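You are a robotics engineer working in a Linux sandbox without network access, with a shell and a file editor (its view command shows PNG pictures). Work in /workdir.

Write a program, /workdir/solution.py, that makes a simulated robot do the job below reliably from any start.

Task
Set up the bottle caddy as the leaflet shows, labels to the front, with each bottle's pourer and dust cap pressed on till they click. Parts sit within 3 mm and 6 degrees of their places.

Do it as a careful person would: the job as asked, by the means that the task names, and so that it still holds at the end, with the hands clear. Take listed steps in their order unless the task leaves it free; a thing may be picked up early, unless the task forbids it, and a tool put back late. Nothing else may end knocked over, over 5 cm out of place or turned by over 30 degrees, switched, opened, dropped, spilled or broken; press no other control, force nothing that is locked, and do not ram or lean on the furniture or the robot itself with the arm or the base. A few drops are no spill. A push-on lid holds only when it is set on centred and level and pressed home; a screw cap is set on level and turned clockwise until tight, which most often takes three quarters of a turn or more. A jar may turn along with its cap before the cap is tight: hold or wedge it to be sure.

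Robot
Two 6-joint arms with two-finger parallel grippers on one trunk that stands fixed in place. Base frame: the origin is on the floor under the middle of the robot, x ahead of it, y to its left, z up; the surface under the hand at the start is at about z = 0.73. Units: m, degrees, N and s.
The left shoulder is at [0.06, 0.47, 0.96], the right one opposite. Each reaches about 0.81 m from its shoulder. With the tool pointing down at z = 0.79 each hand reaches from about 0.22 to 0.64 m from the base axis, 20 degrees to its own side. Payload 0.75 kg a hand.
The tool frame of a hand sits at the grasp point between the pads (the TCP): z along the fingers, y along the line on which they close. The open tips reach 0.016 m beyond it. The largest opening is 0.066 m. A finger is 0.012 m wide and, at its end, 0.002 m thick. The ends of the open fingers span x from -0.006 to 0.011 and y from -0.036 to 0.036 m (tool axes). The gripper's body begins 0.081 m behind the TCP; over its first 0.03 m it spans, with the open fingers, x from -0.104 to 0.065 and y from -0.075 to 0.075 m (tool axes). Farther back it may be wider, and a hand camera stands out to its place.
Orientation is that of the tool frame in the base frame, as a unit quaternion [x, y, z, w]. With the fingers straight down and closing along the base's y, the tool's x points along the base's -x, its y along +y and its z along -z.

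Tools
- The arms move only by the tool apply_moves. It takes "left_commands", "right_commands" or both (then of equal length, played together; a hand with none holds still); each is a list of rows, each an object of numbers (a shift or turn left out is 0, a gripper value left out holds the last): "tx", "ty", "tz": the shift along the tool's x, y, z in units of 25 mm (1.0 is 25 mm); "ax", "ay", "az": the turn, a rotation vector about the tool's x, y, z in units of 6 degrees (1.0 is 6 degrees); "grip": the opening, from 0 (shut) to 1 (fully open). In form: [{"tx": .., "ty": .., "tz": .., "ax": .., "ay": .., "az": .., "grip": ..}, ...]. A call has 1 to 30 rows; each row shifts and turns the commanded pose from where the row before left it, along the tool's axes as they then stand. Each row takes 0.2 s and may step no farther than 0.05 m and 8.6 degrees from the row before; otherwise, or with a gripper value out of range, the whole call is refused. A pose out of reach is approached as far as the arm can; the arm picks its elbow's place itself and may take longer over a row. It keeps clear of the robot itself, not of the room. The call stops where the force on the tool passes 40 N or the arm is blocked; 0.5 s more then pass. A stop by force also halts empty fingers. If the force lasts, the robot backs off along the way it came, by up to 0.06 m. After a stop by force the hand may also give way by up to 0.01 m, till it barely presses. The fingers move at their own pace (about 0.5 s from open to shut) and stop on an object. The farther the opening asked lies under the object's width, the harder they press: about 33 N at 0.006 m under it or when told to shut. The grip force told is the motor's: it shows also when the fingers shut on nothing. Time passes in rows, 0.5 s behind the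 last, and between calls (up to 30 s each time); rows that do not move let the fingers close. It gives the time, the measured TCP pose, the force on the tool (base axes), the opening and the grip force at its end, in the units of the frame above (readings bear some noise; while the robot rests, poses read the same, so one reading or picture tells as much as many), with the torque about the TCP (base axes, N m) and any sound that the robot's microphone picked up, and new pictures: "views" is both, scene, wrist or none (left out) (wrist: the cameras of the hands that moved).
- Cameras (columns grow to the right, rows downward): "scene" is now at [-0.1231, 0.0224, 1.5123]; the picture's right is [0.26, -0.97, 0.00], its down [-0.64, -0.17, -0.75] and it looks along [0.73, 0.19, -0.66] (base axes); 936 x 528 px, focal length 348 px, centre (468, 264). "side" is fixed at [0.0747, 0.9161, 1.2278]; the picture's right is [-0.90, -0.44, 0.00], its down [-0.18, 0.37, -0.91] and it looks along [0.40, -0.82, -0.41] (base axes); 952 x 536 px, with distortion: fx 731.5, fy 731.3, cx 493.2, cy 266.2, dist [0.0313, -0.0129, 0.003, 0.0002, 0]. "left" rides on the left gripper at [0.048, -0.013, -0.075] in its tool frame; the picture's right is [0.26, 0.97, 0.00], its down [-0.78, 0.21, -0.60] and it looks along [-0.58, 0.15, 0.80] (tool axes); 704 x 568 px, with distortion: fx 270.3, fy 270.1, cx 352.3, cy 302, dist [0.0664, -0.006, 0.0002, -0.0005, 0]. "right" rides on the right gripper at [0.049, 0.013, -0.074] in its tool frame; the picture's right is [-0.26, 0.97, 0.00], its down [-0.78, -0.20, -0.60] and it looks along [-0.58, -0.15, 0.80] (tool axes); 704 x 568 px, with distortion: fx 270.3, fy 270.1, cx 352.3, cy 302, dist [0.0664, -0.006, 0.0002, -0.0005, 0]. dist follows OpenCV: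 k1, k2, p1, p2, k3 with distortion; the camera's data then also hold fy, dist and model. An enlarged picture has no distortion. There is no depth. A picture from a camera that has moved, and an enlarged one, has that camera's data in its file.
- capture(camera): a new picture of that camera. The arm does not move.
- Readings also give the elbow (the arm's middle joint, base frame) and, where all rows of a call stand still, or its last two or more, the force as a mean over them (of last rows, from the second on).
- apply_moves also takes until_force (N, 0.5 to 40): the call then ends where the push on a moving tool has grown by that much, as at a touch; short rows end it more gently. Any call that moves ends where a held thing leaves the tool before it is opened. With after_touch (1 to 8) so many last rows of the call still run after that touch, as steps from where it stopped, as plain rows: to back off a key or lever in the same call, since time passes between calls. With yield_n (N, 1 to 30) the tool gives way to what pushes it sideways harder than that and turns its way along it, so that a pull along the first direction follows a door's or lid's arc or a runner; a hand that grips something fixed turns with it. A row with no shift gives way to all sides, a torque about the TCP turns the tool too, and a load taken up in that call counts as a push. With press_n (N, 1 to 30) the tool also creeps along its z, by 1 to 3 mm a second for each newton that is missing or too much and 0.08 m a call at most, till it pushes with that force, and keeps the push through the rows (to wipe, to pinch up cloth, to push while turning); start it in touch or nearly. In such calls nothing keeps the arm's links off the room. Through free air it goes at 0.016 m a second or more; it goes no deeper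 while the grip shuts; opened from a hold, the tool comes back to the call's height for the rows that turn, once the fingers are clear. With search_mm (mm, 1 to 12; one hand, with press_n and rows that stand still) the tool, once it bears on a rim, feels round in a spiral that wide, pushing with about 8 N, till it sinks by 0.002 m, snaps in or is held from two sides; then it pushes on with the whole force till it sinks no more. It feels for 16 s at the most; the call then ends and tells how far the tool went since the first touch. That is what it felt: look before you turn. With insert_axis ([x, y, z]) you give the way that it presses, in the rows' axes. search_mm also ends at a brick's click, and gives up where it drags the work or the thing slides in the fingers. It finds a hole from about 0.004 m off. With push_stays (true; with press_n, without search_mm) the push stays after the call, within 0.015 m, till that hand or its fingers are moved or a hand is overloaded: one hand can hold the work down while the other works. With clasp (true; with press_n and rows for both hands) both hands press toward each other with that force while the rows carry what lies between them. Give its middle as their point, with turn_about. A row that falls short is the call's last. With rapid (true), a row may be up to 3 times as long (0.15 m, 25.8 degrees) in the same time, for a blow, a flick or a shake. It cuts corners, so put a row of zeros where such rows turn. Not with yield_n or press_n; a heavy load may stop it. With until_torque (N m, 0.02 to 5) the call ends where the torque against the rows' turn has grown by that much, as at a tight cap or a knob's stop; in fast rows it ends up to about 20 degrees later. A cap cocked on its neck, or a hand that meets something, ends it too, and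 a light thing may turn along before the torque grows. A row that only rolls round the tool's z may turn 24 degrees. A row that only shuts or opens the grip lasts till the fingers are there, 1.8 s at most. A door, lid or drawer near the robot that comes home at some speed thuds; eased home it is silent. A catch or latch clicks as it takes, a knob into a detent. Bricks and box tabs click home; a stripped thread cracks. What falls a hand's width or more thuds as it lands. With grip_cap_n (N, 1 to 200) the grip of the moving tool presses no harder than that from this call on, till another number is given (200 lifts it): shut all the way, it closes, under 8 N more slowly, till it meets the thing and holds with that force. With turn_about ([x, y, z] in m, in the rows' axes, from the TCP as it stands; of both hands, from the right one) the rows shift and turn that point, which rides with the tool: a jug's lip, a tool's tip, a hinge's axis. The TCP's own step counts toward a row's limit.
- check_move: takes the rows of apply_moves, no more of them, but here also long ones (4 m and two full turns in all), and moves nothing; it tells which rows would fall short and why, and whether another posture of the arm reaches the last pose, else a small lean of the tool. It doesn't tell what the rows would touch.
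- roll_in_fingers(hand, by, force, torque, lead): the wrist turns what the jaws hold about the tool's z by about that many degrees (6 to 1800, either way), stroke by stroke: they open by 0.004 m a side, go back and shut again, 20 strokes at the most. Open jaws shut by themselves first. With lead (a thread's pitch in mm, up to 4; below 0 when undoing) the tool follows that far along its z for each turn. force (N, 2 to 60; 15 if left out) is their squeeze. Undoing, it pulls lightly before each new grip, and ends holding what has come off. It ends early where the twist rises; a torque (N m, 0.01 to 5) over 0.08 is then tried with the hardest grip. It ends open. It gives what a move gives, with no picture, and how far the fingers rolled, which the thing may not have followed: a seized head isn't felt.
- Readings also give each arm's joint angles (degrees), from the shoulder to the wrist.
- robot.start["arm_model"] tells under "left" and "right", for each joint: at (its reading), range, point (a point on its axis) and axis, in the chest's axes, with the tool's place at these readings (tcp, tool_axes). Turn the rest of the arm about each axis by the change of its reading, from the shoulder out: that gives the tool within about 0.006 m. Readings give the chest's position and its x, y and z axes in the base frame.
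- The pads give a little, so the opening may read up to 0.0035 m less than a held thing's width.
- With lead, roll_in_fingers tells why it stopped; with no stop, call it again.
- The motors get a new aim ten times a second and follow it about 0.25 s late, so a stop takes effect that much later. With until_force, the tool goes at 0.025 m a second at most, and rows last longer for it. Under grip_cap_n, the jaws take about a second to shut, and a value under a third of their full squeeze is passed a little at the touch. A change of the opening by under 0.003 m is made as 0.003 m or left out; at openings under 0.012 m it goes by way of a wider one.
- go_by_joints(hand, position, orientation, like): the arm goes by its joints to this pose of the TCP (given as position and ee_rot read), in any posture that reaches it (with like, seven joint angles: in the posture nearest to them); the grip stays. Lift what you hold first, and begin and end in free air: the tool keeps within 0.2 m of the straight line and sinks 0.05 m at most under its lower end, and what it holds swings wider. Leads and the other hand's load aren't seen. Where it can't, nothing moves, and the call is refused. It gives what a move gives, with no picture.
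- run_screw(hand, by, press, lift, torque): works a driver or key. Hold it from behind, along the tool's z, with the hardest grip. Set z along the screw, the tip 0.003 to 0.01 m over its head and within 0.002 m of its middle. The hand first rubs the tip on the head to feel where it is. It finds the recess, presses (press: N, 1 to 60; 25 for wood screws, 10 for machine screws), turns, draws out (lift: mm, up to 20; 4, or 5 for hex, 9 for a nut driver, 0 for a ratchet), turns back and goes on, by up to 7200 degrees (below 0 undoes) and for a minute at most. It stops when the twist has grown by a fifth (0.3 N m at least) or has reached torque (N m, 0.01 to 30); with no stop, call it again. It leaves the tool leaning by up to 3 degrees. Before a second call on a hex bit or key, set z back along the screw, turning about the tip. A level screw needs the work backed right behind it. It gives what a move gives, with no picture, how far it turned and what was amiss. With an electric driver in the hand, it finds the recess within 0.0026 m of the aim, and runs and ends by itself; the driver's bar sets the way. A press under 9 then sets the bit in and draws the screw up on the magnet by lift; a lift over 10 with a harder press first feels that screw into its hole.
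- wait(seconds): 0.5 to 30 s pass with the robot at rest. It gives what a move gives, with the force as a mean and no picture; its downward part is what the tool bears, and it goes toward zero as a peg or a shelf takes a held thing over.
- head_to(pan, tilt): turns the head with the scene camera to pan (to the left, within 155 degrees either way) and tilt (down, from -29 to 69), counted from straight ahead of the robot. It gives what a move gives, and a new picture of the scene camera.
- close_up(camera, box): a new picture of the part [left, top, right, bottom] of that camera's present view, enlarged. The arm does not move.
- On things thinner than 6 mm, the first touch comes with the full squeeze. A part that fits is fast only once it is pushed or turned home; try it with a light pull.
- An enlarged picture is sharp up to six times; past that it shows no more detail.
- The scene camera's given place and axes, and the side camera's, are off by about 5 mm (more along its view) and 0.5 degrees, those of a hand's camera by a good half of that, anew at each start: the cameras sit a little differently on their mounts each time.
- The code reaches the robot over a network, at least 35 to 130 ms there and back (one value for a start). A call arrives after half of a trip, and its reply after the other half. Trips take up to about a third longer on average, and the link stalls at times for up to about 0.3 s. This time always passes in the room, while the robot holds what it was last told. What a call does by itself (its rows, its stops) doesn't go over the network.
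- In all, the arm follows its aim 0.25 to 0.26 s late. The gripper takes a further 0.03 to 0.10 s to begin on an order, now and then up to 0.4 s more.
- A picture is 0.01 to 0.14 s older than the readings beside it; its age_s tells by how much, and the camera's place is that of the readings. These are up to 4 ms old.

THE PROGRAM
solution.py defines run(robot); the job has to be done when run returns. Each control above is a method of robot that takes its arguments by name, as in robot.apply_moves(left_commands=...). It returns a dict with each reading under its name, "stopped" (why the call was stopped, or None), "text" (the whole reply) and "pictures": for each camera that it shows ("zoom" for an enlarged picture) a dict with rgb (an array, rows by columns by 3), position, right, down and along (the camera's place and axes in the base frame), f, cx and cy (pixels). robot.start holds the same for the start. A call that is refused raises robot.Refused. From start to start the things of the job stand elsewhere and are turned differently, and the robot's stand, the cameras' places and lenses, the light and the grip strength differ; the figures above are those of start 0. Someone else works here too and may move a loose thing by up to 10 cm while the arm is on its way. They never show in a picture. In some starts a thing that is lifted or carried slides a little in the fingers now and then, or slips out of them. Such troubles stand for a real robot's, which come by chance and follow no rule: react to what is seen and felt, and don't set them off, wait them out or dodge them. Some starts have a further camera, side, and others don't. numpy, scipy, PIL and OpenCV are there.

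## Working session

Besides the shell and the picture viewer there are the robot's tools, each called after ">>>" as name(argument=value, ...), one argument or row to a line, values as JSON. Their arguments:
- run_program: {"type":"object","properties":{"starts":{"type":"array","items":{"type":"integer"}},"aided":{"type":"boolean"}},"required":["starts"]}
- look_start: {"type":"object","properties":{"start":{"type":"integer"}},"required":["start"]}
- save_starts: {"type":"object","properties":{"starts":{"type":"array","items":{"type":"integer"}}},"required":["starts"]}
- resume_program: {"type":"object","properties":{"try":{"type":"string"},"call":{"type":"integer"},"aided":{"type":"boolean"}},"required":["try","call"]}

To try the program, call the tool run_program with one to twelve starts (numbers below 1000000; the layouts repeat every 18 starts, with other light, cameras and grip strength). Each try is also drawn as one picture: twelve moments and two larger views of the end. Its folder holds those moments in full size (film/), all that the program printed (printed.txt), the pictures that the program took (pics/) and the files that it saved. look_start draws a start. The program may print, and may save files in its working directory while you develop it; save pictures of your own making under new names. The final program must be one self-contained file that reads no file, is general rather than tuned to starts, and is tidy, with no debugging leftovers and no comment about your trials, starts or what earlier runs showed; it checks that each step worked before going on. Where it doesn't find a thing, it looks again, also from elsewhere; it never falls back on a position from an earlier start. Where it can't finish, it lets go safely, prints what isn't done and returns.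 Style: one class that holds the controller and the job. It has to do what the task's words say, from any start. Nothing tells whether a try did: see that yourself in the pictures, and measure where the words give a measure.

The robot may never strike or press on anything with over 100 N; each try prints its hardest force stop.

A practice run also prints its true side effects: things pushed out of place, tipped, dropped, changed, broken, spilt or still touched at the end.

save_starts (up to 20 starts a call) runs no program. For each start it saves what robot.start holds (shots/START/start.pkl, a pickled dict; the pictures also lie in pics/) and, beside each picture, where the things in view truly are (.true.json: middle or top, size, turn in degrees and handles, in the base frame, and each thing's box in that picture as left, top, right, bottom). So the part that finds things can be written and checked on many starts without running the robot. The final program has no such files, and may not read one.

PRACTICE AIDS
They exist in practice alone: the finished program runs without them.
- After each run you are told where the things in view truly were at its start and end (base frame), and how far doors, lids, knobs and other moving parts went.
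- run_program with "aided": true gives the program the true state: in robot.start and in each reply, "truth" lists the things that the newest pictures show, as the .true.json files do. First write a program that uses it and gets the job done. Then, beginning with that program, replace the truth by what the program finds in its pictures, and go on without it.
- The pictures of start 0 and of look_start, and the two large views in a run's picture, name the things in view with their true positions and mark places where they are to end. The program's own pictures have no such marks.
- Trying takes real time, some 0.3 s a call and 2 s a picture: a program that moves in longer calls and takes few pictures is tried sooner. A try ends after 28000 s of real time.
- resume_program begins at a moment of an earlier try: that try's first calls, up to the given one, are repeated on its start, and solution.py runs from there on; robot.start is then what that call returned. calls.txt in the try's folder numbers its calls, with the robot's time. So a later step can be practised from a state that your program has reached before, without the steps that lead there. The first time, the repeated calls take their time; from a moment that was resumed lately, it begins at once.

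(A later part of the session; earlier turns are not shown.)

>>> run_program(
  starts=[122,123,124,125,128,132,133,135,136,138],
  aided=true,
)

```text
start 122: the program ran to its end; ended at 927 s after 566 calls; force stops 0; side effects: none; picture: runs/016_start122/film.png
truly, at the start (base frame, m): bottle caddy middle [0.557, -0.004, 0.748], turned -107.0 degrees; square vermouth bottle middle [0.662, 0.327, 0.794], turned -64.0 degrees; square red bitter bottle middle [0.49, 0.235, 0.794], turned -72.0 degrees; square pimento dram bottle middle [0.606, 0.238, 0.794], turned -118.0 degrees; large thimble measure middle [0.303, 0.266, 0.75], turned 67.0 degrees; small thimble measure middle [0.35, -0.043, 0.745], turned 100.0 degrees; green pourer middle [0.55, -0.255, 0.774], turned -92.0 degrees; green dust cap middle [0.651, -0.344, 0.737], turned -139.0 degrees; red pourer middle [0.61, -0.257, 0.774], turned -92.0 degrees; red dust cap middle [0.39, -0.308, 0.742], turned -62.0 degrees; yellow pourer middle [0.49, -0.253, 0.774], turned -92.0 degrees; yellow dust cap middle [0.45, -0.325, 0.737], turned 54.0 degrees; pourer holder middle [0.55, -0.255, 0.742], turned -92.0 degrees
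truly, at the end (base frame, m): bottle caddy middle [0.557, -0.004, 0.748], turned -107.0 degrees; square vermouth bottle middle [0.587, 0.096, 0.804], turned -107.0 degrees; square red bitter bottle middle [0.567, 0.03, 0.804], turned -106.0 degrees; square pimento dram bottle middle [0.546, -0.038, 0.804], turned -106.0 degrees; large thimble measure middle [0.303, 0.266, 0.75], turned 67.0 degrees; small thimble measure middle [0.35, -0.043, 0.745], turned 100.0 degrees; green pourer middle [0.587, 0.096, 0.884], turned -8.0 degrees; green dust cap middle [0.238, 0.048, 0.737], turned 2.0 degrees; red pourer middle [0.567, 0.03, 0.884], turned -122.0 degrees; red dust cap middle [0.567, 0.03, 0.916], turned 91.0 degrees; yellow pourer middle [0.546, -0.038, 0.884], turned -163.0 degrees; yellow dust cap middle [0.546, -0.038, 0.916], turned 171.0 degrees; green mailer left inner wall middle [0.305, -0.723, 0.731], turned to 0.0 degrees (shut 90.0, open 0.0); green mailer left wall top middle [0.305, -0.753, 0.731], turned to 0.0 degrees (shut 90.0, open 0.0); cherry pick middle [0.445, 0.539, 0.753], turned -90.0 degrees; green mailer left front ear middle [0.22, -0.789, 0.731], turned to -0.0 degrees (shut 90.0, open 0.0)
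truly, parts that move: green mailer left inner wall turns from 90 (shut) to 0 (open) degrees: 0 at the start, 0 to 0 on the way, 0 at the end; green mailer left wall top turns from 90 (shut) to 0 (open) degrees: 0 at the start, 0 to 0 on the way, 0 at the end; green mailer left outer wall turns from 90 (shut) to 0 (open) degrees: -0 at the start, -0 to -0 on the way, -0 at the end; green mailer left front ear turns from 90 (shut) to 0 (open) degrees: -0 at the start, -0 to -0 on the way, -0 at the end
Trying again: the green cap isn't where it was.
Trying again: no grip brings the green cap to its place.
Trying again: the yellow pourer isn't where it was.
Trying again: no grip brings the green cap to its place.
Trying again: no grip brings the green cap to its place.
Trying again: no grip brings the green cap to its place.
Trying again: no grip brings the green cap to its place.
Trying again: no grip brings the green cap to its place.
Trying again: no grip brings the green cap to its place.
Not done: green cap, large measure, small measure.
calls 566 sim 917.3 real 1204 cpu 139

start 123: the program ran to its end; ended at 1176 s after 767 calls; force stops 0; side effects: none; picture: runs/016_start123/film.png
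truly, at the start (base frame, m): bottle caddy middle [0.57, 0.019, 0.748], turned -92.0 degrees; square vermouth bottle middle [0.459, 0.338, 0.794], turned 88.0 degrees; square red bitter bottle middle [0.454, 0.179, 0.794], turned -44.0 degrees; square pimento dram bottle middle [0.558, 0.232, 0.794], turned 7.0 degrees; large thimble measure middle [0.42, 0.031, 0.75], turned -24.0 degrees; small thimble measure middle [0.443, -0.031, 0.745], turned -40.0 degrees; green pourer middle [0.474, -0.202, 0.774], turned -87.0 degrees; green dust cap middle [0.611, -0.287, 0.742], turned -59.0 degrees; red pourer middle [0.534, -0.199, 0.774], turned -87.0 degrees; red dust cap middle [0.334, -0.205, 0.742], turned -114.0 degrees; yellow pourer middle [0.414, -0.205, 0.774], turned -87.0 degrees; yellow dust cap middle [0.616, -0.248, 0.742], turned -60.0 degrees; pourer holder middle [0.474, -0.202, 0.742], turned -87.0 degrees
truly, at the end (base frame, m): bottle caddy middle [0.57, 0.019, 0.748], turned -92.0 degrees; square vermouth bottle middle [0.573, 0.124, 0.804], turned -93.0 degrees; square red bitter bottle middle [0.571, 0.054, 0.804], turned -92.0 degrees; square pimento dram bottle middle [0.569, -0.017, 0.804], turned -93.0 degrees; large thimble measure middle [0.583, -0.076, 0.774], turned -62.0 degrees; small thimble measure middle [0.55, -0.118, 0.769], turned -58.0 degrees; green pourer middle [0.573, 0.124, 0.884], turned -21.0 degrees; green dust cap middle [0.573, 0.124, 0.916], turned -21.0 degrees; red pourer middle [0.571, 0.054, 0.884], turned 57.0 degrees; red dust cap middle [0.571, 0.054, 0.916], turned -50.0 degrees; yellow pourer middle [0.569, -0.017, 0.884], turned 5.0 degrees; yellow dust cap middle [0.569, -0.017, 0.916], turned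 -81.0 degrees; green mailer left inner wall middle [0.255, -0.673, 0.731], turned to 0.0 degrees (shut 90.0, open 0.0); green mailer left wall top middle [0.255, -0.703, 0.731], turned to 0.0 degrees (shut 90.0, open 0.0); cherry pick middle [0.395, 0.589, 0.753], turned -90.0 degrees; green mailer left outer wall middle [0.255, -0.734, 0.731], turned to -0.0 degrees (shut 90.0, open 0.0)
truly, parts that move: green mailer left inner wall turns from 90 (shut) to 0 (open) degrees: 0 at the start, 0 to 0 on the way, 0 at the end; green mailer left wall top turns from 90 (shut) to 0 (open) degrees: 0 at the start, 0 to 0 on the way, 0 at the end; green mailer left outer wall turns from 90 (shut) to 0 (open) degrees: -0 at the start, -0 to -0 on the way, -0 at the end; green mailer left front ear turns from 90 (shut) to 0 (open) degrees: -0 at the start, -0 to -0 on the way, -0 at the end
The caddy is set up.
calls 767 sim 1176.2 real 1416 cpu 132

start 124: the program ran to its end; ended at 1085 s after 699 calls; force stops 0; side effects: none; picture: runs/016_start124/film.png
truly, at the start (base frame, m): bottle caddy middle [0.535, 0.023, 0.748], turned -89.0 degrees; square vermouth bottle middle [0.568, 0.377, 0.794], turned -24.0 degrees; square red bitter bottle middle [0.409, 0.211, 0.794], turned 41.0 degrees; square pimento dram bottle middle [0.482, 0.223, 0.794], turned -89.0 degrees; large thimble measure middle [0.414, 0.036, 0.75], turned -157.0 degrees; small thimble measure middle [0.559, 0.23, 0.745], turned 66.0 degrees; green pourer middle [0.533, -0.188, 0.774], turned -94.0 degrees; green dust cap middle [0.67, -0.214, 0.742], turned -69.0 degrees; red pourer middle [0.593, -0.192, 0.774], turned -94.0 degrees; red dust cap middle [0.409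, -0.238, 0.737], turned -96.0 degrees; yellow pourer middle [0.473, -0.183, 0.774], turned -94.0 degrees; yellow dust cap middle [0.405, -0.177, 0.742], turned -67.0 degrees; pourer holder middle [0.533, -0.188, 0.742], turned -94.0 degrees
truly, at the end (base frame, m): bottle caddy middle [0.535, 0.023, 0.748], turned -89.0 degrees; square vermouth bottle middle [0.532, 0.129, 0.804], turned -89.0 degrees; square red bitter bottle middle [0.534, 0.058, 0.804], turned -88.0 degrees; square pimento dram bottle middle [0.535, -0.013, 0.804], turned -89.0 degrees; large thimble measure middle [0.553, -0.071, 0.774], turned -157.0 degrees; small thimble measure middle [0.522, -0.113, 0.769], turned 14.0 degrees; green pourer middle [0.532, 0.129, 0.884], turned -42.0 degrees; green dust cap middle [0.532, 0.129, 0.916], turned 78.0 degrees; red pourer middle [0.534, 0.058, 0.884], turned -122.0 degrees; red dust cap middle [0.534, 0.058, 0.916], turned -169.0 degrees; yellow pourer middle [0.535, -0.013, 0.884], turned -33.0 degrees; yellow dust cap middle [0.535, -0.013, 0.916], turned 10.0 degrees; green mailer left inner wall middle [0.255, -0.673, 0.731], turned to 0.0 degrees (shut 90.0, open 0.0); green mailer left wall top middle [0.255, -0.703, 0.731], turned to 0.0 degrees (shut 90.0, open 0.0); cherry pick middle [0.395, 0.589, 0.753], turned -90.0 degrees; green mailer left outer wall middle [0.255, -0.734, 0.731], turned to -0.0 degrees (shut 90.0, open 0.0)
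truly, parts that move: green mailer left inner wall turns from 90 (shut) to 0 (open) degrees: 0 at the start, 0 to 0 on the way, 0 at the end; green mailer left wall top turns from 90 (shut) to 0 (open) degrees: 0 at the start, 0 to 0 on the way, 0 at the end; green mailer left outer wall turns from 90 (shut) to 0 (open) degrees: -0 at the start, -0 to -0 on the way, -0 at the end; green mailer left front ear turns from 90 (shut) to 0 (open) degrees: -0 at the start, -0 to -0 on the way, -0 at the end; green mailer left back ear turns from 90 (shut) to 0 (open) degrees: 0 at the start, 0 to 0 on the way, 0 at the end
The caddy is set up.
calls 699 sim 1084.9 real 1327 cpu 133

start 125: the program ran to its end; ended at 1216 s after 755 calls; force stops 0; side effects: none; picture: runs/016_start125/film.png
truly, at the start (base frame, m): bottle caddy middle [0.562, -0.04, 0.748], turned -90.0 degrees; square vermouth bottle middle [0.573, 0.261, 0.794], turned -89.0 degrees; square red bitter bottle middle [0.379, 0.172, 0.794], turned -89.0 degrees; square pimento dram bottle middle [0.579, 0.16, 0.794], turned -91.0 degrees; large thimble measure middle [0.499, 0.19, 0.75], turned 117.0 degrees; small thimble measure middle [0.355, -0.122, 0.745], turned -116.0 degrees; green pourer middle [0.388, -0.263, 0.774], turned -78.0 degrees; green dust cap middle [0.56, -0.227, 0.742], turned -118.0 degrees; red pourer middle [0.447, -0.251, 0.774], turned -78.0 degrees; red dust cap middle [0.583, -0.339, 0.742], turned -68.0 degrees; yellow pourer middle [0.33, -0.275, 0.774], turned -78.0 degrees; yellow dust cap middle [0.549, -0.386, 0.737], turned 8.0 degrees; pourer holder middle [0.388, -0.263, 0.742], turned -78.0 degrees
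truly, at the end (base frame, m): bottle caddy middle [0.562, -0.04, 0.748], turned -90.0 degrees; square vermouth bottle middle [0.561, 0.066, 0.804], turned -90.0 degrees; square red bitter bottle middle [0.561, -0.006, 0.804], turned -90.0 degrees; square pimento dram bottle middle [0.561, -0.075, 0.804], turned -90.0 degrees; large thimble measure middle [0.579, -0.134, 0.774], turned 2.0 degrees; small thimble measure middle [0.546, -0.176, 0.769], turned -132.0 degrees; green pourer middle [0.561, 0.066, 0.884], turned 12.0 degrees; green dust cap middle [0.561, 0.066, 0.916], turned -163.0 degrees; red pourer middle [0.561, -0.006, 0.884], turned 16.0 degrees; red dust cap middle [0.561, -0.006, 0.916], turned -102.0 degrees; yellow pourer middle [0.561, -0.075, 0.884], turned 141.0 degrees; yellow dust cap middle [0.561, -0.075, 0.916], turned 162.0 degrees; cherry pick middle [0.395, 0.489, 0.753], turned -90.0 degrees; green mailer left inner wall middle [0.255, -0.773, 0.731], turned to 0.0 degrees (shut 90.0, open 0.0); garnish rest middle [0.395, 0.465, 0.743], turned -90.0 degrees; green mailer left wall top middle [0.255, -0.803, 0.731], turned to 0.0 degrees (shut 90.0, open 0.0)
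truly, parts that move: green mailer left inner wall turns from 90 (shut) to 0 (open) degrees: 0 at the start, 0 to 0 on the way, 0 at the end; green mailer left wall top turns from 90 (shut) to 0 (open) degrees: 0 at the start, 0 to 0 on the way, 0 at the end; green mailer left outer wall turns from 90 (shut) to 0 (open) degrees: -0 at the start, -0 to -0 on the way, -0 at the end; green mailer left front ear turns from 90 (shut) to 0 (open) degrees: -0 at the start, -0 to -0 on the way, -0 at the end
Trying again: the green cap isn't where it was.
Trying again: the yellow pourer isn't where it was.
The caddy is set up.
calls 755 sim 1215.9 real 1491 cpu 153

start 128: the program ran to its end; ended at 1176 s after 711 calls; force stops 0; side effects: none; picture: runs/016_start128/film.png
truly, at the start (base frame, m): bottle caddy middle [0.549, -0.055, 0.748], turned -68.0 degrees; square vermouth bottle middle [0.587, 0.252, 0.794], turned -117.0 degrees; square red bitter bottle middle [0.486, 0.176, 0.794], turned 99.0 degrees; square pimento dram bottle middle [0.565, 0.169, 0.794], turned -118.0 degrees; large thimble measure middle [0.656, 0.255, 0.75], turned -115.0 degrees; small thimble measure middle [0.289, 0.092, 0.745], turned -111.0 degrees; green pourer middle [0.53, -0.275, 0.774], turned -93.0 degrees; green dust cap middle [0.731, -0.325, 0.742], turned -70.0 degrees; red pourer middle [0.59, -0.278, 0.774], turned -93.0 degrees; red dust cap middle [0.429, -0.362, 0.737], turned -92.0 degrees; yellow pourer middle [0.47, -0.272, 0.774], turned -93.0 degrees; yellow dust cap middle [0.498, -0.341, 0.742], turned -96.0 degrees; walnut serving board middle [0.505, 0.71, 0.739], turned -90.0 degrees; cherry pick middle [0.445, 0.489, 0.753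], turned -90.0 degrees; copper tin middle [0.56, 0.538, 0.778], turned -90.0 degrees; garnish rest middle [0.445, 0.465, 0.743], turned -90.0 degrees
truly, at the end (base frame, m): bottle caddy middle [0.549, -0.055, 0.748], turned -68.0 degrees; square vermouth bottle middle [0.511, 0.043, 0.804], turned -68.0 degrees; square red bitter bottle middle [0.536, -0.022, 0.804], turned -67.0 degrees; square pimento dram bottle middle [0.562, -0.088, 0.804], turned -68.0 degrees; large thimble measure middle [0.6, -0.136, 0.774], turned -14.0 degrees; small thimble measure middle [0.587, -0.188, 0.769], turned -167.0 degrees; green pourer middle [0.511, 0.043, 0.884], turned -11.0 degrees; green dust cap middle [0.511, 0.043, 0.916], turned -51.0 degrees; red pourer middle [0.536, -0.022, 0.884], turned -116.0 degrees; red dust cap middle [0.536, -0.022, 0.916], turned 173.0 degrees; yellow pourer middle [0.562, -0.088, 0.884], turned -131.0 degrees; yellow dust cap middle [0.562, -0.088, 0.916], turned -131.0 degrees; green mailer left inner wall middle [0.305, -0.773, 0.731], turned to 0.0 degrees (shut 90.0, open 0.0); cherry pick middle [0.445, 0.489, 0.753], turned -90.0 degrees; green mailer left wall top middle [0.305, -0.803, 0.731], turned to 0.0 degrees (shut 90.0, open 0.0); garnish rest middle [0.445, 0.465, 0.743], turned -90.0 degrees
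truly, parts that move: green mailer left inner wall turns from 90 (shut) to 0 (open) degrees: 0 at the start, 0 to 0 on the way, 0 at the end; green mailer left wall top turns from 90 (shut) to 0 (open) degrees: 0 at the start, 0 to 0 on the way, 0 at the end; green mailer left front ear turns from 90 (shut) to 0 (open) degrees: -0 at the start, -0 to -0 on the way, -0 at the end; green mailer left outer wall turns from 90 (shut) to 0 (open) degrees: -0 at the start, -0 to -0 on the way, -0 at the end
The caddy is set up.
calls 711 sim 1175.6 real 1448 cpu 135

start 132: the program ran to its end; ended at 1920 s after 1189 calls; force stops 0; side effects: none; picture: runs/016_start132/film.png
truly, at the start (base frame, m): bottle caddy middle [0.493, 0.029, 0.748], turned -111.0 degrees; square vermouth bottle middle [0.619, 0.393, 0.794], turned -113.0 degrees; square red bitter bottle middle [0.385, 0.252, 0.794], turned 29.0 degrees; square pimento dram bottle middle [0.595, 0.268, 0.794], turned -42.0 degrees; large thimble measure middle [0.332, 0.131, 0.75], turned 121.0 degrees; small thimble measure middle [0.394, 0.346, 0.745], turned 154.0 degrees; green pourer middle [0.482, -0.198, 0.774], turned -83.0 degrees; green dust cap middle [0.566, -0.261, 0.742], turned -104.0 degrees; red pourer middle [0.542, -0.19, 0.774], turned -83.0 degrees; red dust cap middle [0.343, -0.186, 0.742], turned -69.0 degrees; yellow pourer middle [0.423, -0.205, 0.774], turned -83.0 degrees; yellow dust cap middle [0.502, -0.286, 0.742], turned -71.0 degrees; pourer holder middle [0.482, -0.198, 0.742], turned -83.0 degrees
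truly, at the end (base frame, m): bottle caddy middle [0.541, 0.309, 0.748], turned -119.0 degrees; square vermouth bottle middle [0.592, 0.402, 0.804], turned -119.0 degrees; square red bitter bottle middle [0.558, 0.34, 0.804], turned -119.0 degrees; square pimento dram bottle middle [0.525, 0.278, 0.804], turned -119.0 degrees; large thimble measure middle [0.51, 0.223, 0.777], turned 39.0 degrees; small thimble measure middle [0.462, 0.197, 0.769], turned -156.0 degrees; green pourer middle [0.592, 0.402, 0.884], turned -42.0 degrees; green dust cap middle [0.592, 0.402, 0.916], turned -45.0 degrees; red pourer middle [0.558, 0.34, 0.884], turned -5.0 degrees; red dust cap middle [0.558, 0.34, 0.916], turned 35.0 degrees; yellow pourer middle [0.525, 0.278, 0.884], turned -26.0 degrees; yellow dust cap middle [0.525, 0.278, 0.916], turned 23.0 degrees; green mailer left inner wall middle [0.255, -0.673, 0.731], turned to 0.0 degrees (shut 90.0, open 0.0); green mailer left wall top middle [0.255, -0.703, 0.731], turned to 0.0 degrees (shut 90.0, open 0.0); cherry pick middle [0.395, 0.589, 0.753], turned -90.0 degrees; green mailer left outer wall middle [0.255, -0.734, 0.731], turned to -0.0 degrees (shut 90.0, open 0.0)
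truly, parts that move: green mailer left inner wall turns from 90 (shut) to 0 (open) degrees: 0 at the start, 0 to 0 on the way, 0 at the end; green mailer left wall top turns from 90 (shut) to 0 (open) degrees: 0 at the start, 0 to 0 on the way, 0 at the end; green mailer left outer wall turns from 90 (shut) to 0 (open) degrees: -0 at the start, -0 to -0 on the way, -0 at the end; green mailer left front ear turns from 90 (shut) to 0 (open) degrees: -0 at the start, -0 to -0 on the way, -0 at the end
Trying again: the small measure isn't where it was.
Trying again: the caddy isn't where it was.
Trying again: the caddy isn't where it was.
Trying again: the large measure isn't where it was.
Trying again: the large measure isn't found.
Trying again: the large measure isn't found.
Trying again: the large measure isn't found.
Trying again: the large measure isn't found.
Trying again: the large measure isn't found.
Trying again: the large measure isn't found.
Not done: large measure.
calls 1189 sim 1918.2 real 2158 cpu 235

start 133: the program ran to its end; ended at 1021 s after 620 calls; force stops 0; side effects: none; picture: runs/016_start133/film.png
truly, at the start (base frame, m): bottle caddy middle [0.546, 0.037, 0.748], turned -113.0 degrees; square vermouth bottle middle [0.553, 0.381, 0.794], turned -76.0 degrees; square red bitter bottle middle [0.347, 0.167, 0.794], turned -65.0 degrees; square pimento dram bottle middle [0.602, 0.263, 0.794], turned -107.0 degrees; large thimble measure middle [0.368, -0.014, 0.75], turned 104.0 degrees; small thimble measure middle [0.287, -0.066, 0.745], turned -162.0 degrees; green pourer middle [0.542, -0.184, 0.774], turned -88.0 degrees; green dust cap middle [0.664, -0.177, 0.742], turned -86.0 degrees; red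 pourer middle [0.602, -0.181, 0.774], turned -88.0 degrees; red dust cap middle [0.558, -0.298, 0.737], turned -176.0 degrees; yellow pourer middle [0.482, -0.186, 0.774], turned -88.0 degrees; yellow dust cap middle [0.605, -0.274, 0.742], turned -78.0 degrees; pourer holder middle [0.542, -0.184, 0.742], turned -88.0 degrees
truly, at the end (base frame, m): bottle caddy middle [0.546, 0.037, 0.748], turned -113.0 degrees; square vermouth bottle middle [0.587, 0.134, 0.804], turned -114.0 degrees; square red bitter bottle middle [0.559, 0.069, 0.804], turned -113.0 degrees; square pimento dram bottle middle [0.532, 0.004, 0.804], turned -113.0 degrees; large thimble measure middle [0.525, -0.056, 0.774], turned 22.0 degrees; small thimble measure middle [0.479, -0.083, 0.769], turned 114.0 degrees; green pourer middle [0.587, 0.134, 0.884], turned 18.0 degrees; green dust cap middle [0.587, 0.134, 0.916], turned -67.0 degrees; red pourer middle [0.559, 0.069, 0.884], turned -106.0 degrees; red dust cap middle [0.559, 0.069, 0.916], turned -116.0 degrees; yellow pourer middle [0.532, 0.004, 0.884], turned -25.0 degrees; yellow dust cap middle [0.532, 0.004, 0.916], turned -15.0 degrees; green mailer left inner wall middle [0.255, -0.673, 0.731], turned to 0.0 degrees (shut 90.0, open 0.0); green mailer left wall top middle [0.255, -0.703, 0.731], turned to 0.0 degrees (shut 90.0, open 0.0); green mailer left outer wall middle [0.255, -0.734, 0.731], turned to -0.0 degrees (shut 90.0, open 0.0); cherry pick middle [0.395, 0.589, 0.753], turned -90.0 degrees
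truly, parts that move: green mailer left inner wall turns from 90 (shut) to 0 (open) degrees: 0 at the start, 0 to 0 on the way, 0 at the end; green mailer left wall top turns from 90 (shut) to 0 (open) degrees: 0 at the start, 0 to 0 on the way, 0 at the end; green mailer left outer wall turns from 90 (shut) to 0 (open) degrees: -0 at the start, -0 to -0 on the way, -0 at the end; green mailer left front ear turns from 90 (shut) to 0 (open) degrees: -0 at the start, -0 to -0 on the way, -0 at the end
The caddy is set up.
calls 620 sim 1020.2 real 1307 cpu 127

start 135: the program ran to its end; ended at 1388 s after 828 calls; force stops 0; side effects: none; picture: runs/016_start135/film.png
truly, at the start (base frame, m): bottle caddy middle [0.467, -0.051, 0.748], turned -91.0 degrees; square vermouth bottle middle [0.602, 0.26, 0.794], turned -102.0 degrees; square red bitter bottle middle [0.35, 0.094, 0.794], turned 99.0 degrees; square pimento dram bottle middle [0.525, 0.169, 0.794], turned 44.0 degrees; large thimble measure middle [0.409, 0.166, 0.75], turned 144.0 degrees; small thimble measure middle [0.572, 0.062, 0.745], turned 115.0 degrees; green pourer middle [0.456, -0.279, 0.774], turned -97.0 degrees; green dust cap middle [0.578, -0.276, 0.737], turned -58.0 degrees; red pourer middle [0.516, -0.287, 0.774], turned -97.0 degrees; red dust cap middle [0.326, -0.338, 0.742], turned -107.0 degrees; yellow pourer middle [0.397, -0.272, 0.774], turned -97.0 degrees; yellow dust cap middle [0.499, -0.404, 0.742], turned -125.0 degrees; pourer holder middle [0.456, -0.279, 0.742], turned -97.0 degrees; kumquat middle [0.395, 0.42, 0.751], turned -90.0 degrees
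truly, at the end (base frame, m): bottle caddy middle [0.467, -0.051, 0.748], turned -91.0 degrees; square vermouth bottle middle [0.468, 0.055, 0.804], turned -90.0 degrees; square red bitter bottle middle [0.467, -0.016, 0.804], turned -90.0 degrees; square pimento dram bottle middle [0.468, -0.087, 0.804], turned -91.0 degrees; large thimble measure middle [0.483, -0.145, 0.774], turned 52.0 degrees; small thimble measure middle [0.45, -0.187, 0.769], turned 49.0 degrees; green pourer middle [0.468, 0.055, 0.884], turned -137.0 degrees; green dust cap middle [0.468, 0.055, 0.916], turned -164.0 degrees; red pourer middle [0.467, -0.016, 0.884], turned -113.0 degrees; red dust cap middle [0.467, -0.016, 0.916], turned 123.0 degrees; yellow pourer middle [0.468, -0.087, 0.884], turned -94.0 degrees; yellow dust cap middle [0.468, -0.087, 0.916], turned -92.0 degrees; cherry pick middle [0.395, 0.489, 0.753], turned -90.0 degrees; green mailer left inner wall middle [0.255, -0.773, 0.731], turned to 0.0 degrees (shut 90.0, open 0.0); garnish rest middle [0.395, 0.465, 0.743], turned -90.0 degrees; kumquat middle [0.395, 0.42, 0.751], turned -90.0 degrees
truly, parts that move: green mailer left inner wall turns from 90 (shut) to 0 (open) degrees: 0 at the start, 0 to 0 on the way, 0 at the end; green mailer left wall top turns from 90 (shut) to 0 (open) degrees: 0 at the start, 0 to 0 on the way, 0 at the end; green mailer left outer wall turns from 90 (shut) to 0 (open) degrees: -0 at the start, -0 to -0 on the way, -0 at the end; green mailer left front ear turns from 90 (shut) to 0 (open) degrees: -0 at the start, -0 to -0 on the way, -0 at the end
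Trying again: the green pourer isn't where it was.
Trying again: the green pourer isn't where it was.
Trying again: the green pourer isn't where it was.
Trying again: the green pourer isn't where it was.
Trying again: the green pourer isn't where it was.
Trying again: the green pourer isn't where it was.
The caddy is set up.
calls 828 sim 1387.3 real 1685 cpu 150

start 136: the program ran to its end; ended at 765 s after 369 calls; force stops 0; side effects: none; picture: runs/016_start136/film.png
truly, at the start (base frame, m): bottle caddy middle [0.487, 0.022, 0.748], turned -92.0 degrees; square vermouth bottle middle [0.596, 0.395, 0.794], turned 53.0 degrees; square red bitter bottle middle [0.498, 0.245, 0.794], turned -105.0 degrees; square pimento dram bottle middle [0.574, 0.261, 0.794], turned -57.0 degrees; large thimble measure middle [0.343, 0.377, 0.75], turned 15.0 degrees; small thimble measure middle [0.506, 0.382, 0.745], turned 4.0 degrees; green pourer middle [0.493, -0.205, 0.774], turned -89.0 degrees; green dust cap middle [0.61, -0.166, 0.742], turned -123.0 degrees; red pourer middle [0.553, -0.205, 0.774], turned -89.0 degrees; red dust cap middle [0.378, -0.146, 0.737], turned 12.0 degrees; yellow pourer middle [0.433, -0.206, 0.774], turned -89.0 degrees; yellow dust cap middle [0.557, -0.267, 0.742], turned -84.0 degrees; pourer holder middle [0.493, -0.205, 0.742], turned -89.0 degrees
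truly, at the end (base frame, m): bottle caddy middle [0.487, 0.022, 0.748], turned -92.0 degrees; square vermouth bottle middle [0.492, 0.127, 0.804], turned -92.0 degrees; square red bitter bottle middle [0.489, 0.057, 0.804], turned -93.0 degrees; square pimento dram bottle middle [0.617, 0.299, 0.753], turned -34.0 degrees; large thimble measure middle [0.343, 0.377, 0.75], turned 15.0 degrees; small thimble measure middle [0.506, 0.382, 0.745], turned 4.0 degrees; green pourer middle [0.493, -0.205, 0.774], turned -89.0 degrees; green dust cap middle [0.61, -0.166, 0.742], turned -123.0 degrees; red pourer middle [0.553, -0.205, 0.774], turned -89.0 degrees; red dust cap middle [0.378, -0.146, 0.737], turned 12.0 degrees; yellow pourer middle [0.433, -0.206, 0.774], turned -89.0 degrees; yellow dust cap middle [0.557, -0.267, 0.742], turned -84.0 degrees; green mailer left inner wall middle [0.255, -0.673, 0.731], turned to 0.0 degrees (shut 90.0, open 0.0); green mailer left wall top middle [0.255, -0.703, 0.731], turned to 0.0 degrees (shut 90.0, open 0.0); cherry pick middle [0.395, 0.589, 0.753], turned -90.0 degrees; green mailer left outer wall middle [0.255, -0.734, 0.731], turned to -0.0 degrees (shut 90.0, open 0.0)
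truly, parts that move: green mailer left inner wall turns from 90 (shut) to 0 (open) degrees: 0 at the start, 0 to 0 on the way, 0 at the end; green mailer left wall top turns from 90 (shut) to 0 (open) degrees: 0 at the start, 0 to 0 on the way, 0 at the end; green mailer left outer wall turns from 90 (shut) to 0 (open) degrees: -0 at the start, -0 to -0 on the way, -0 at the end; green mailer left front ear turns from 90 (shut) to 0 (open) degrees: -0 at the start, -0 to -0 on the way, -0 at the end
Trying again: the left arm stopped: stopped in row 7 (left hand): the held thing left the tool; the commanded pose is now the measured one.
Trying again: no grip brings the yellow bottle to its place.
Trying again: no grip brings the yellow bottle to its place.
Trying again: no grip brings the yellow bottle to its place.
Trying again: no grip brings the yellow bottle to its place.
Trying again: no grip brings the yellow bottle to its place.
Trying again: no grip brings the yellow bottle to its place.
Trying again: no grip brings the yellow bottle to its place.
Not done: yellow bottle, green pourer, red pourer, yellow pourer, green cap, red cap, yellow cap, large measure, small measure.
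calls 369 sim 756.2 real 1064 cpu 219

start 138: the program ran to its end; ended at 1437 s after 795 calls; force stops 0; side effects: none; picture: runs/016_start138/film.png
truly, at the start (base frame, m): bottle caddy middle [0.53, 0.036, 0.748], turned 77.0 degrees; square vermouth bottle middle [0.664, 0.379, 0.794], turned -19.0 degrees; square red bitter bottle middle [0.468, 0.319, 0.794], turned 37.0 degrees; square pimento dram bottle middle [0.558, 0.325, 0.794], turned -64.0 degrees; large thimble measure middle [0.398, 0.095, 0.75], turned -86.0 degrees; small thimble measure middle [0.305, 0.291, 0.745], turned -73.0 degrees; green pourer middle [0.458, -0.207, 0.774], turned -84.0 degrees; green dust cap middle [0.607, -0.215, 0.742], turned -82.0 degrees; red pourer middle [0.517, -0.201, 0.774], turned -84.0 degrees; red dust cap middle [0.42, -0.277, 0.737], turned -61.0 degrees; yellow pourer middle [0.398, -0.213, 0.774], turned -84.0 degrees; yellow dust cap middle [0.576, -0.282, 0.737], turned -103.0 degrees; pourer holder middle [0.458, -0.207, 0.742], turned -84.0 degrees; leaflet middle [0.744, -0.042, 0.863], turned -89.0 degrees
truly, at the end (base frame, m): bottle caddy middle [0.53, 0.036, 0.748], turned 77.0 degrees; square vermouth bottle middle [0.508, -0.067, 0.804], turned 77.0 degrees; square red bitter bottle middle [0.522, 0.002, 0.804], turned 78.0 degrees; square pimento dram bottle middle [0.538, 0.07, 0.804], turned 78.0 degrees; large thimble measure middle [0.398, 0.095, 0.75], turned -86.0 degrees; small thimble measure middle [0.305, 0.291, 0.745], turned -73.0 degrees; green pourer middle [0.508, -0.067, 0.884], turned -101.0 degrees; green dust cap middle [0.508, -0.067, 0.916], turned -73.0 degrees; red pourer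 middle [0.522, 0.002, 0.884], turned -124.0 degrees; red dust cap middle [0.393, 0.0, 0.737], turned 45.0 degrees; yellow pourer middle [0.538, 0.07, 0.884], turned -36.0 degrees; yellow dust cap middle [0.538, 0.07, 0.916], turned 33.0 degrees; green mailer left inner wall middle [0.255, -0.673, 0.731], turned to 0.0 degrees (shut 90.0, open 0.0); green mailer left wall top middle [0.255, -0.703, 0.731], turned to 0.0 degrees (shut 90.0, open 0.0); cherry pick middle [0.395, 0.589, 0.753], turned -90.0 degrees; green mailer left outer wall middle [0.255, -0.734, 0.731], turned to -0.0 degrees (shut 90.0, open 0.0)
truly, parts that move: green mailer left inner wall turns from 90 (shut) to 0 (open) degrees: 0 at the start, 0 to 0 on the way, 0 at the end; green mailer left wall top turns from 90 (shut) to 0 (open) degrees: 0 at the start, 0 to 0 on the way, 0 at the end; green mailer left outer wall turns from 90 (shut) to 0 (open) degrees: -0 at the start, -0 to -0 on the way, -0 at the end; green mailer left front ear turns from 90 (shut) to 0 (open) degrees: -0 at the start, -0 to -0 on the way, -0 at the end
Trying again: the yellow pourer isn't where it was.
Trying again: the yellow pourer isn't where it was.
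Trying again: the red pourer isn't where it was.
Trying again: the red pourer isn't where it was.
Trying again: the yellow cap isn't where it was.
Trying again: the yellow pourer isn't where it was.
Trying again: the red pourer isn't where it was.
Trying again: the red pourer isn't where it was.
Trying again: the red pourer isn't where it was.
Trying again: the red pourer isn't where it was.
Trying again: the red pourer isn't where it was.
Trying again: the red pourer isn't where it was.
Not done: red cap, large measure, small measure.
calls 795 sim 1436.9 real 1790 cpu 170
```

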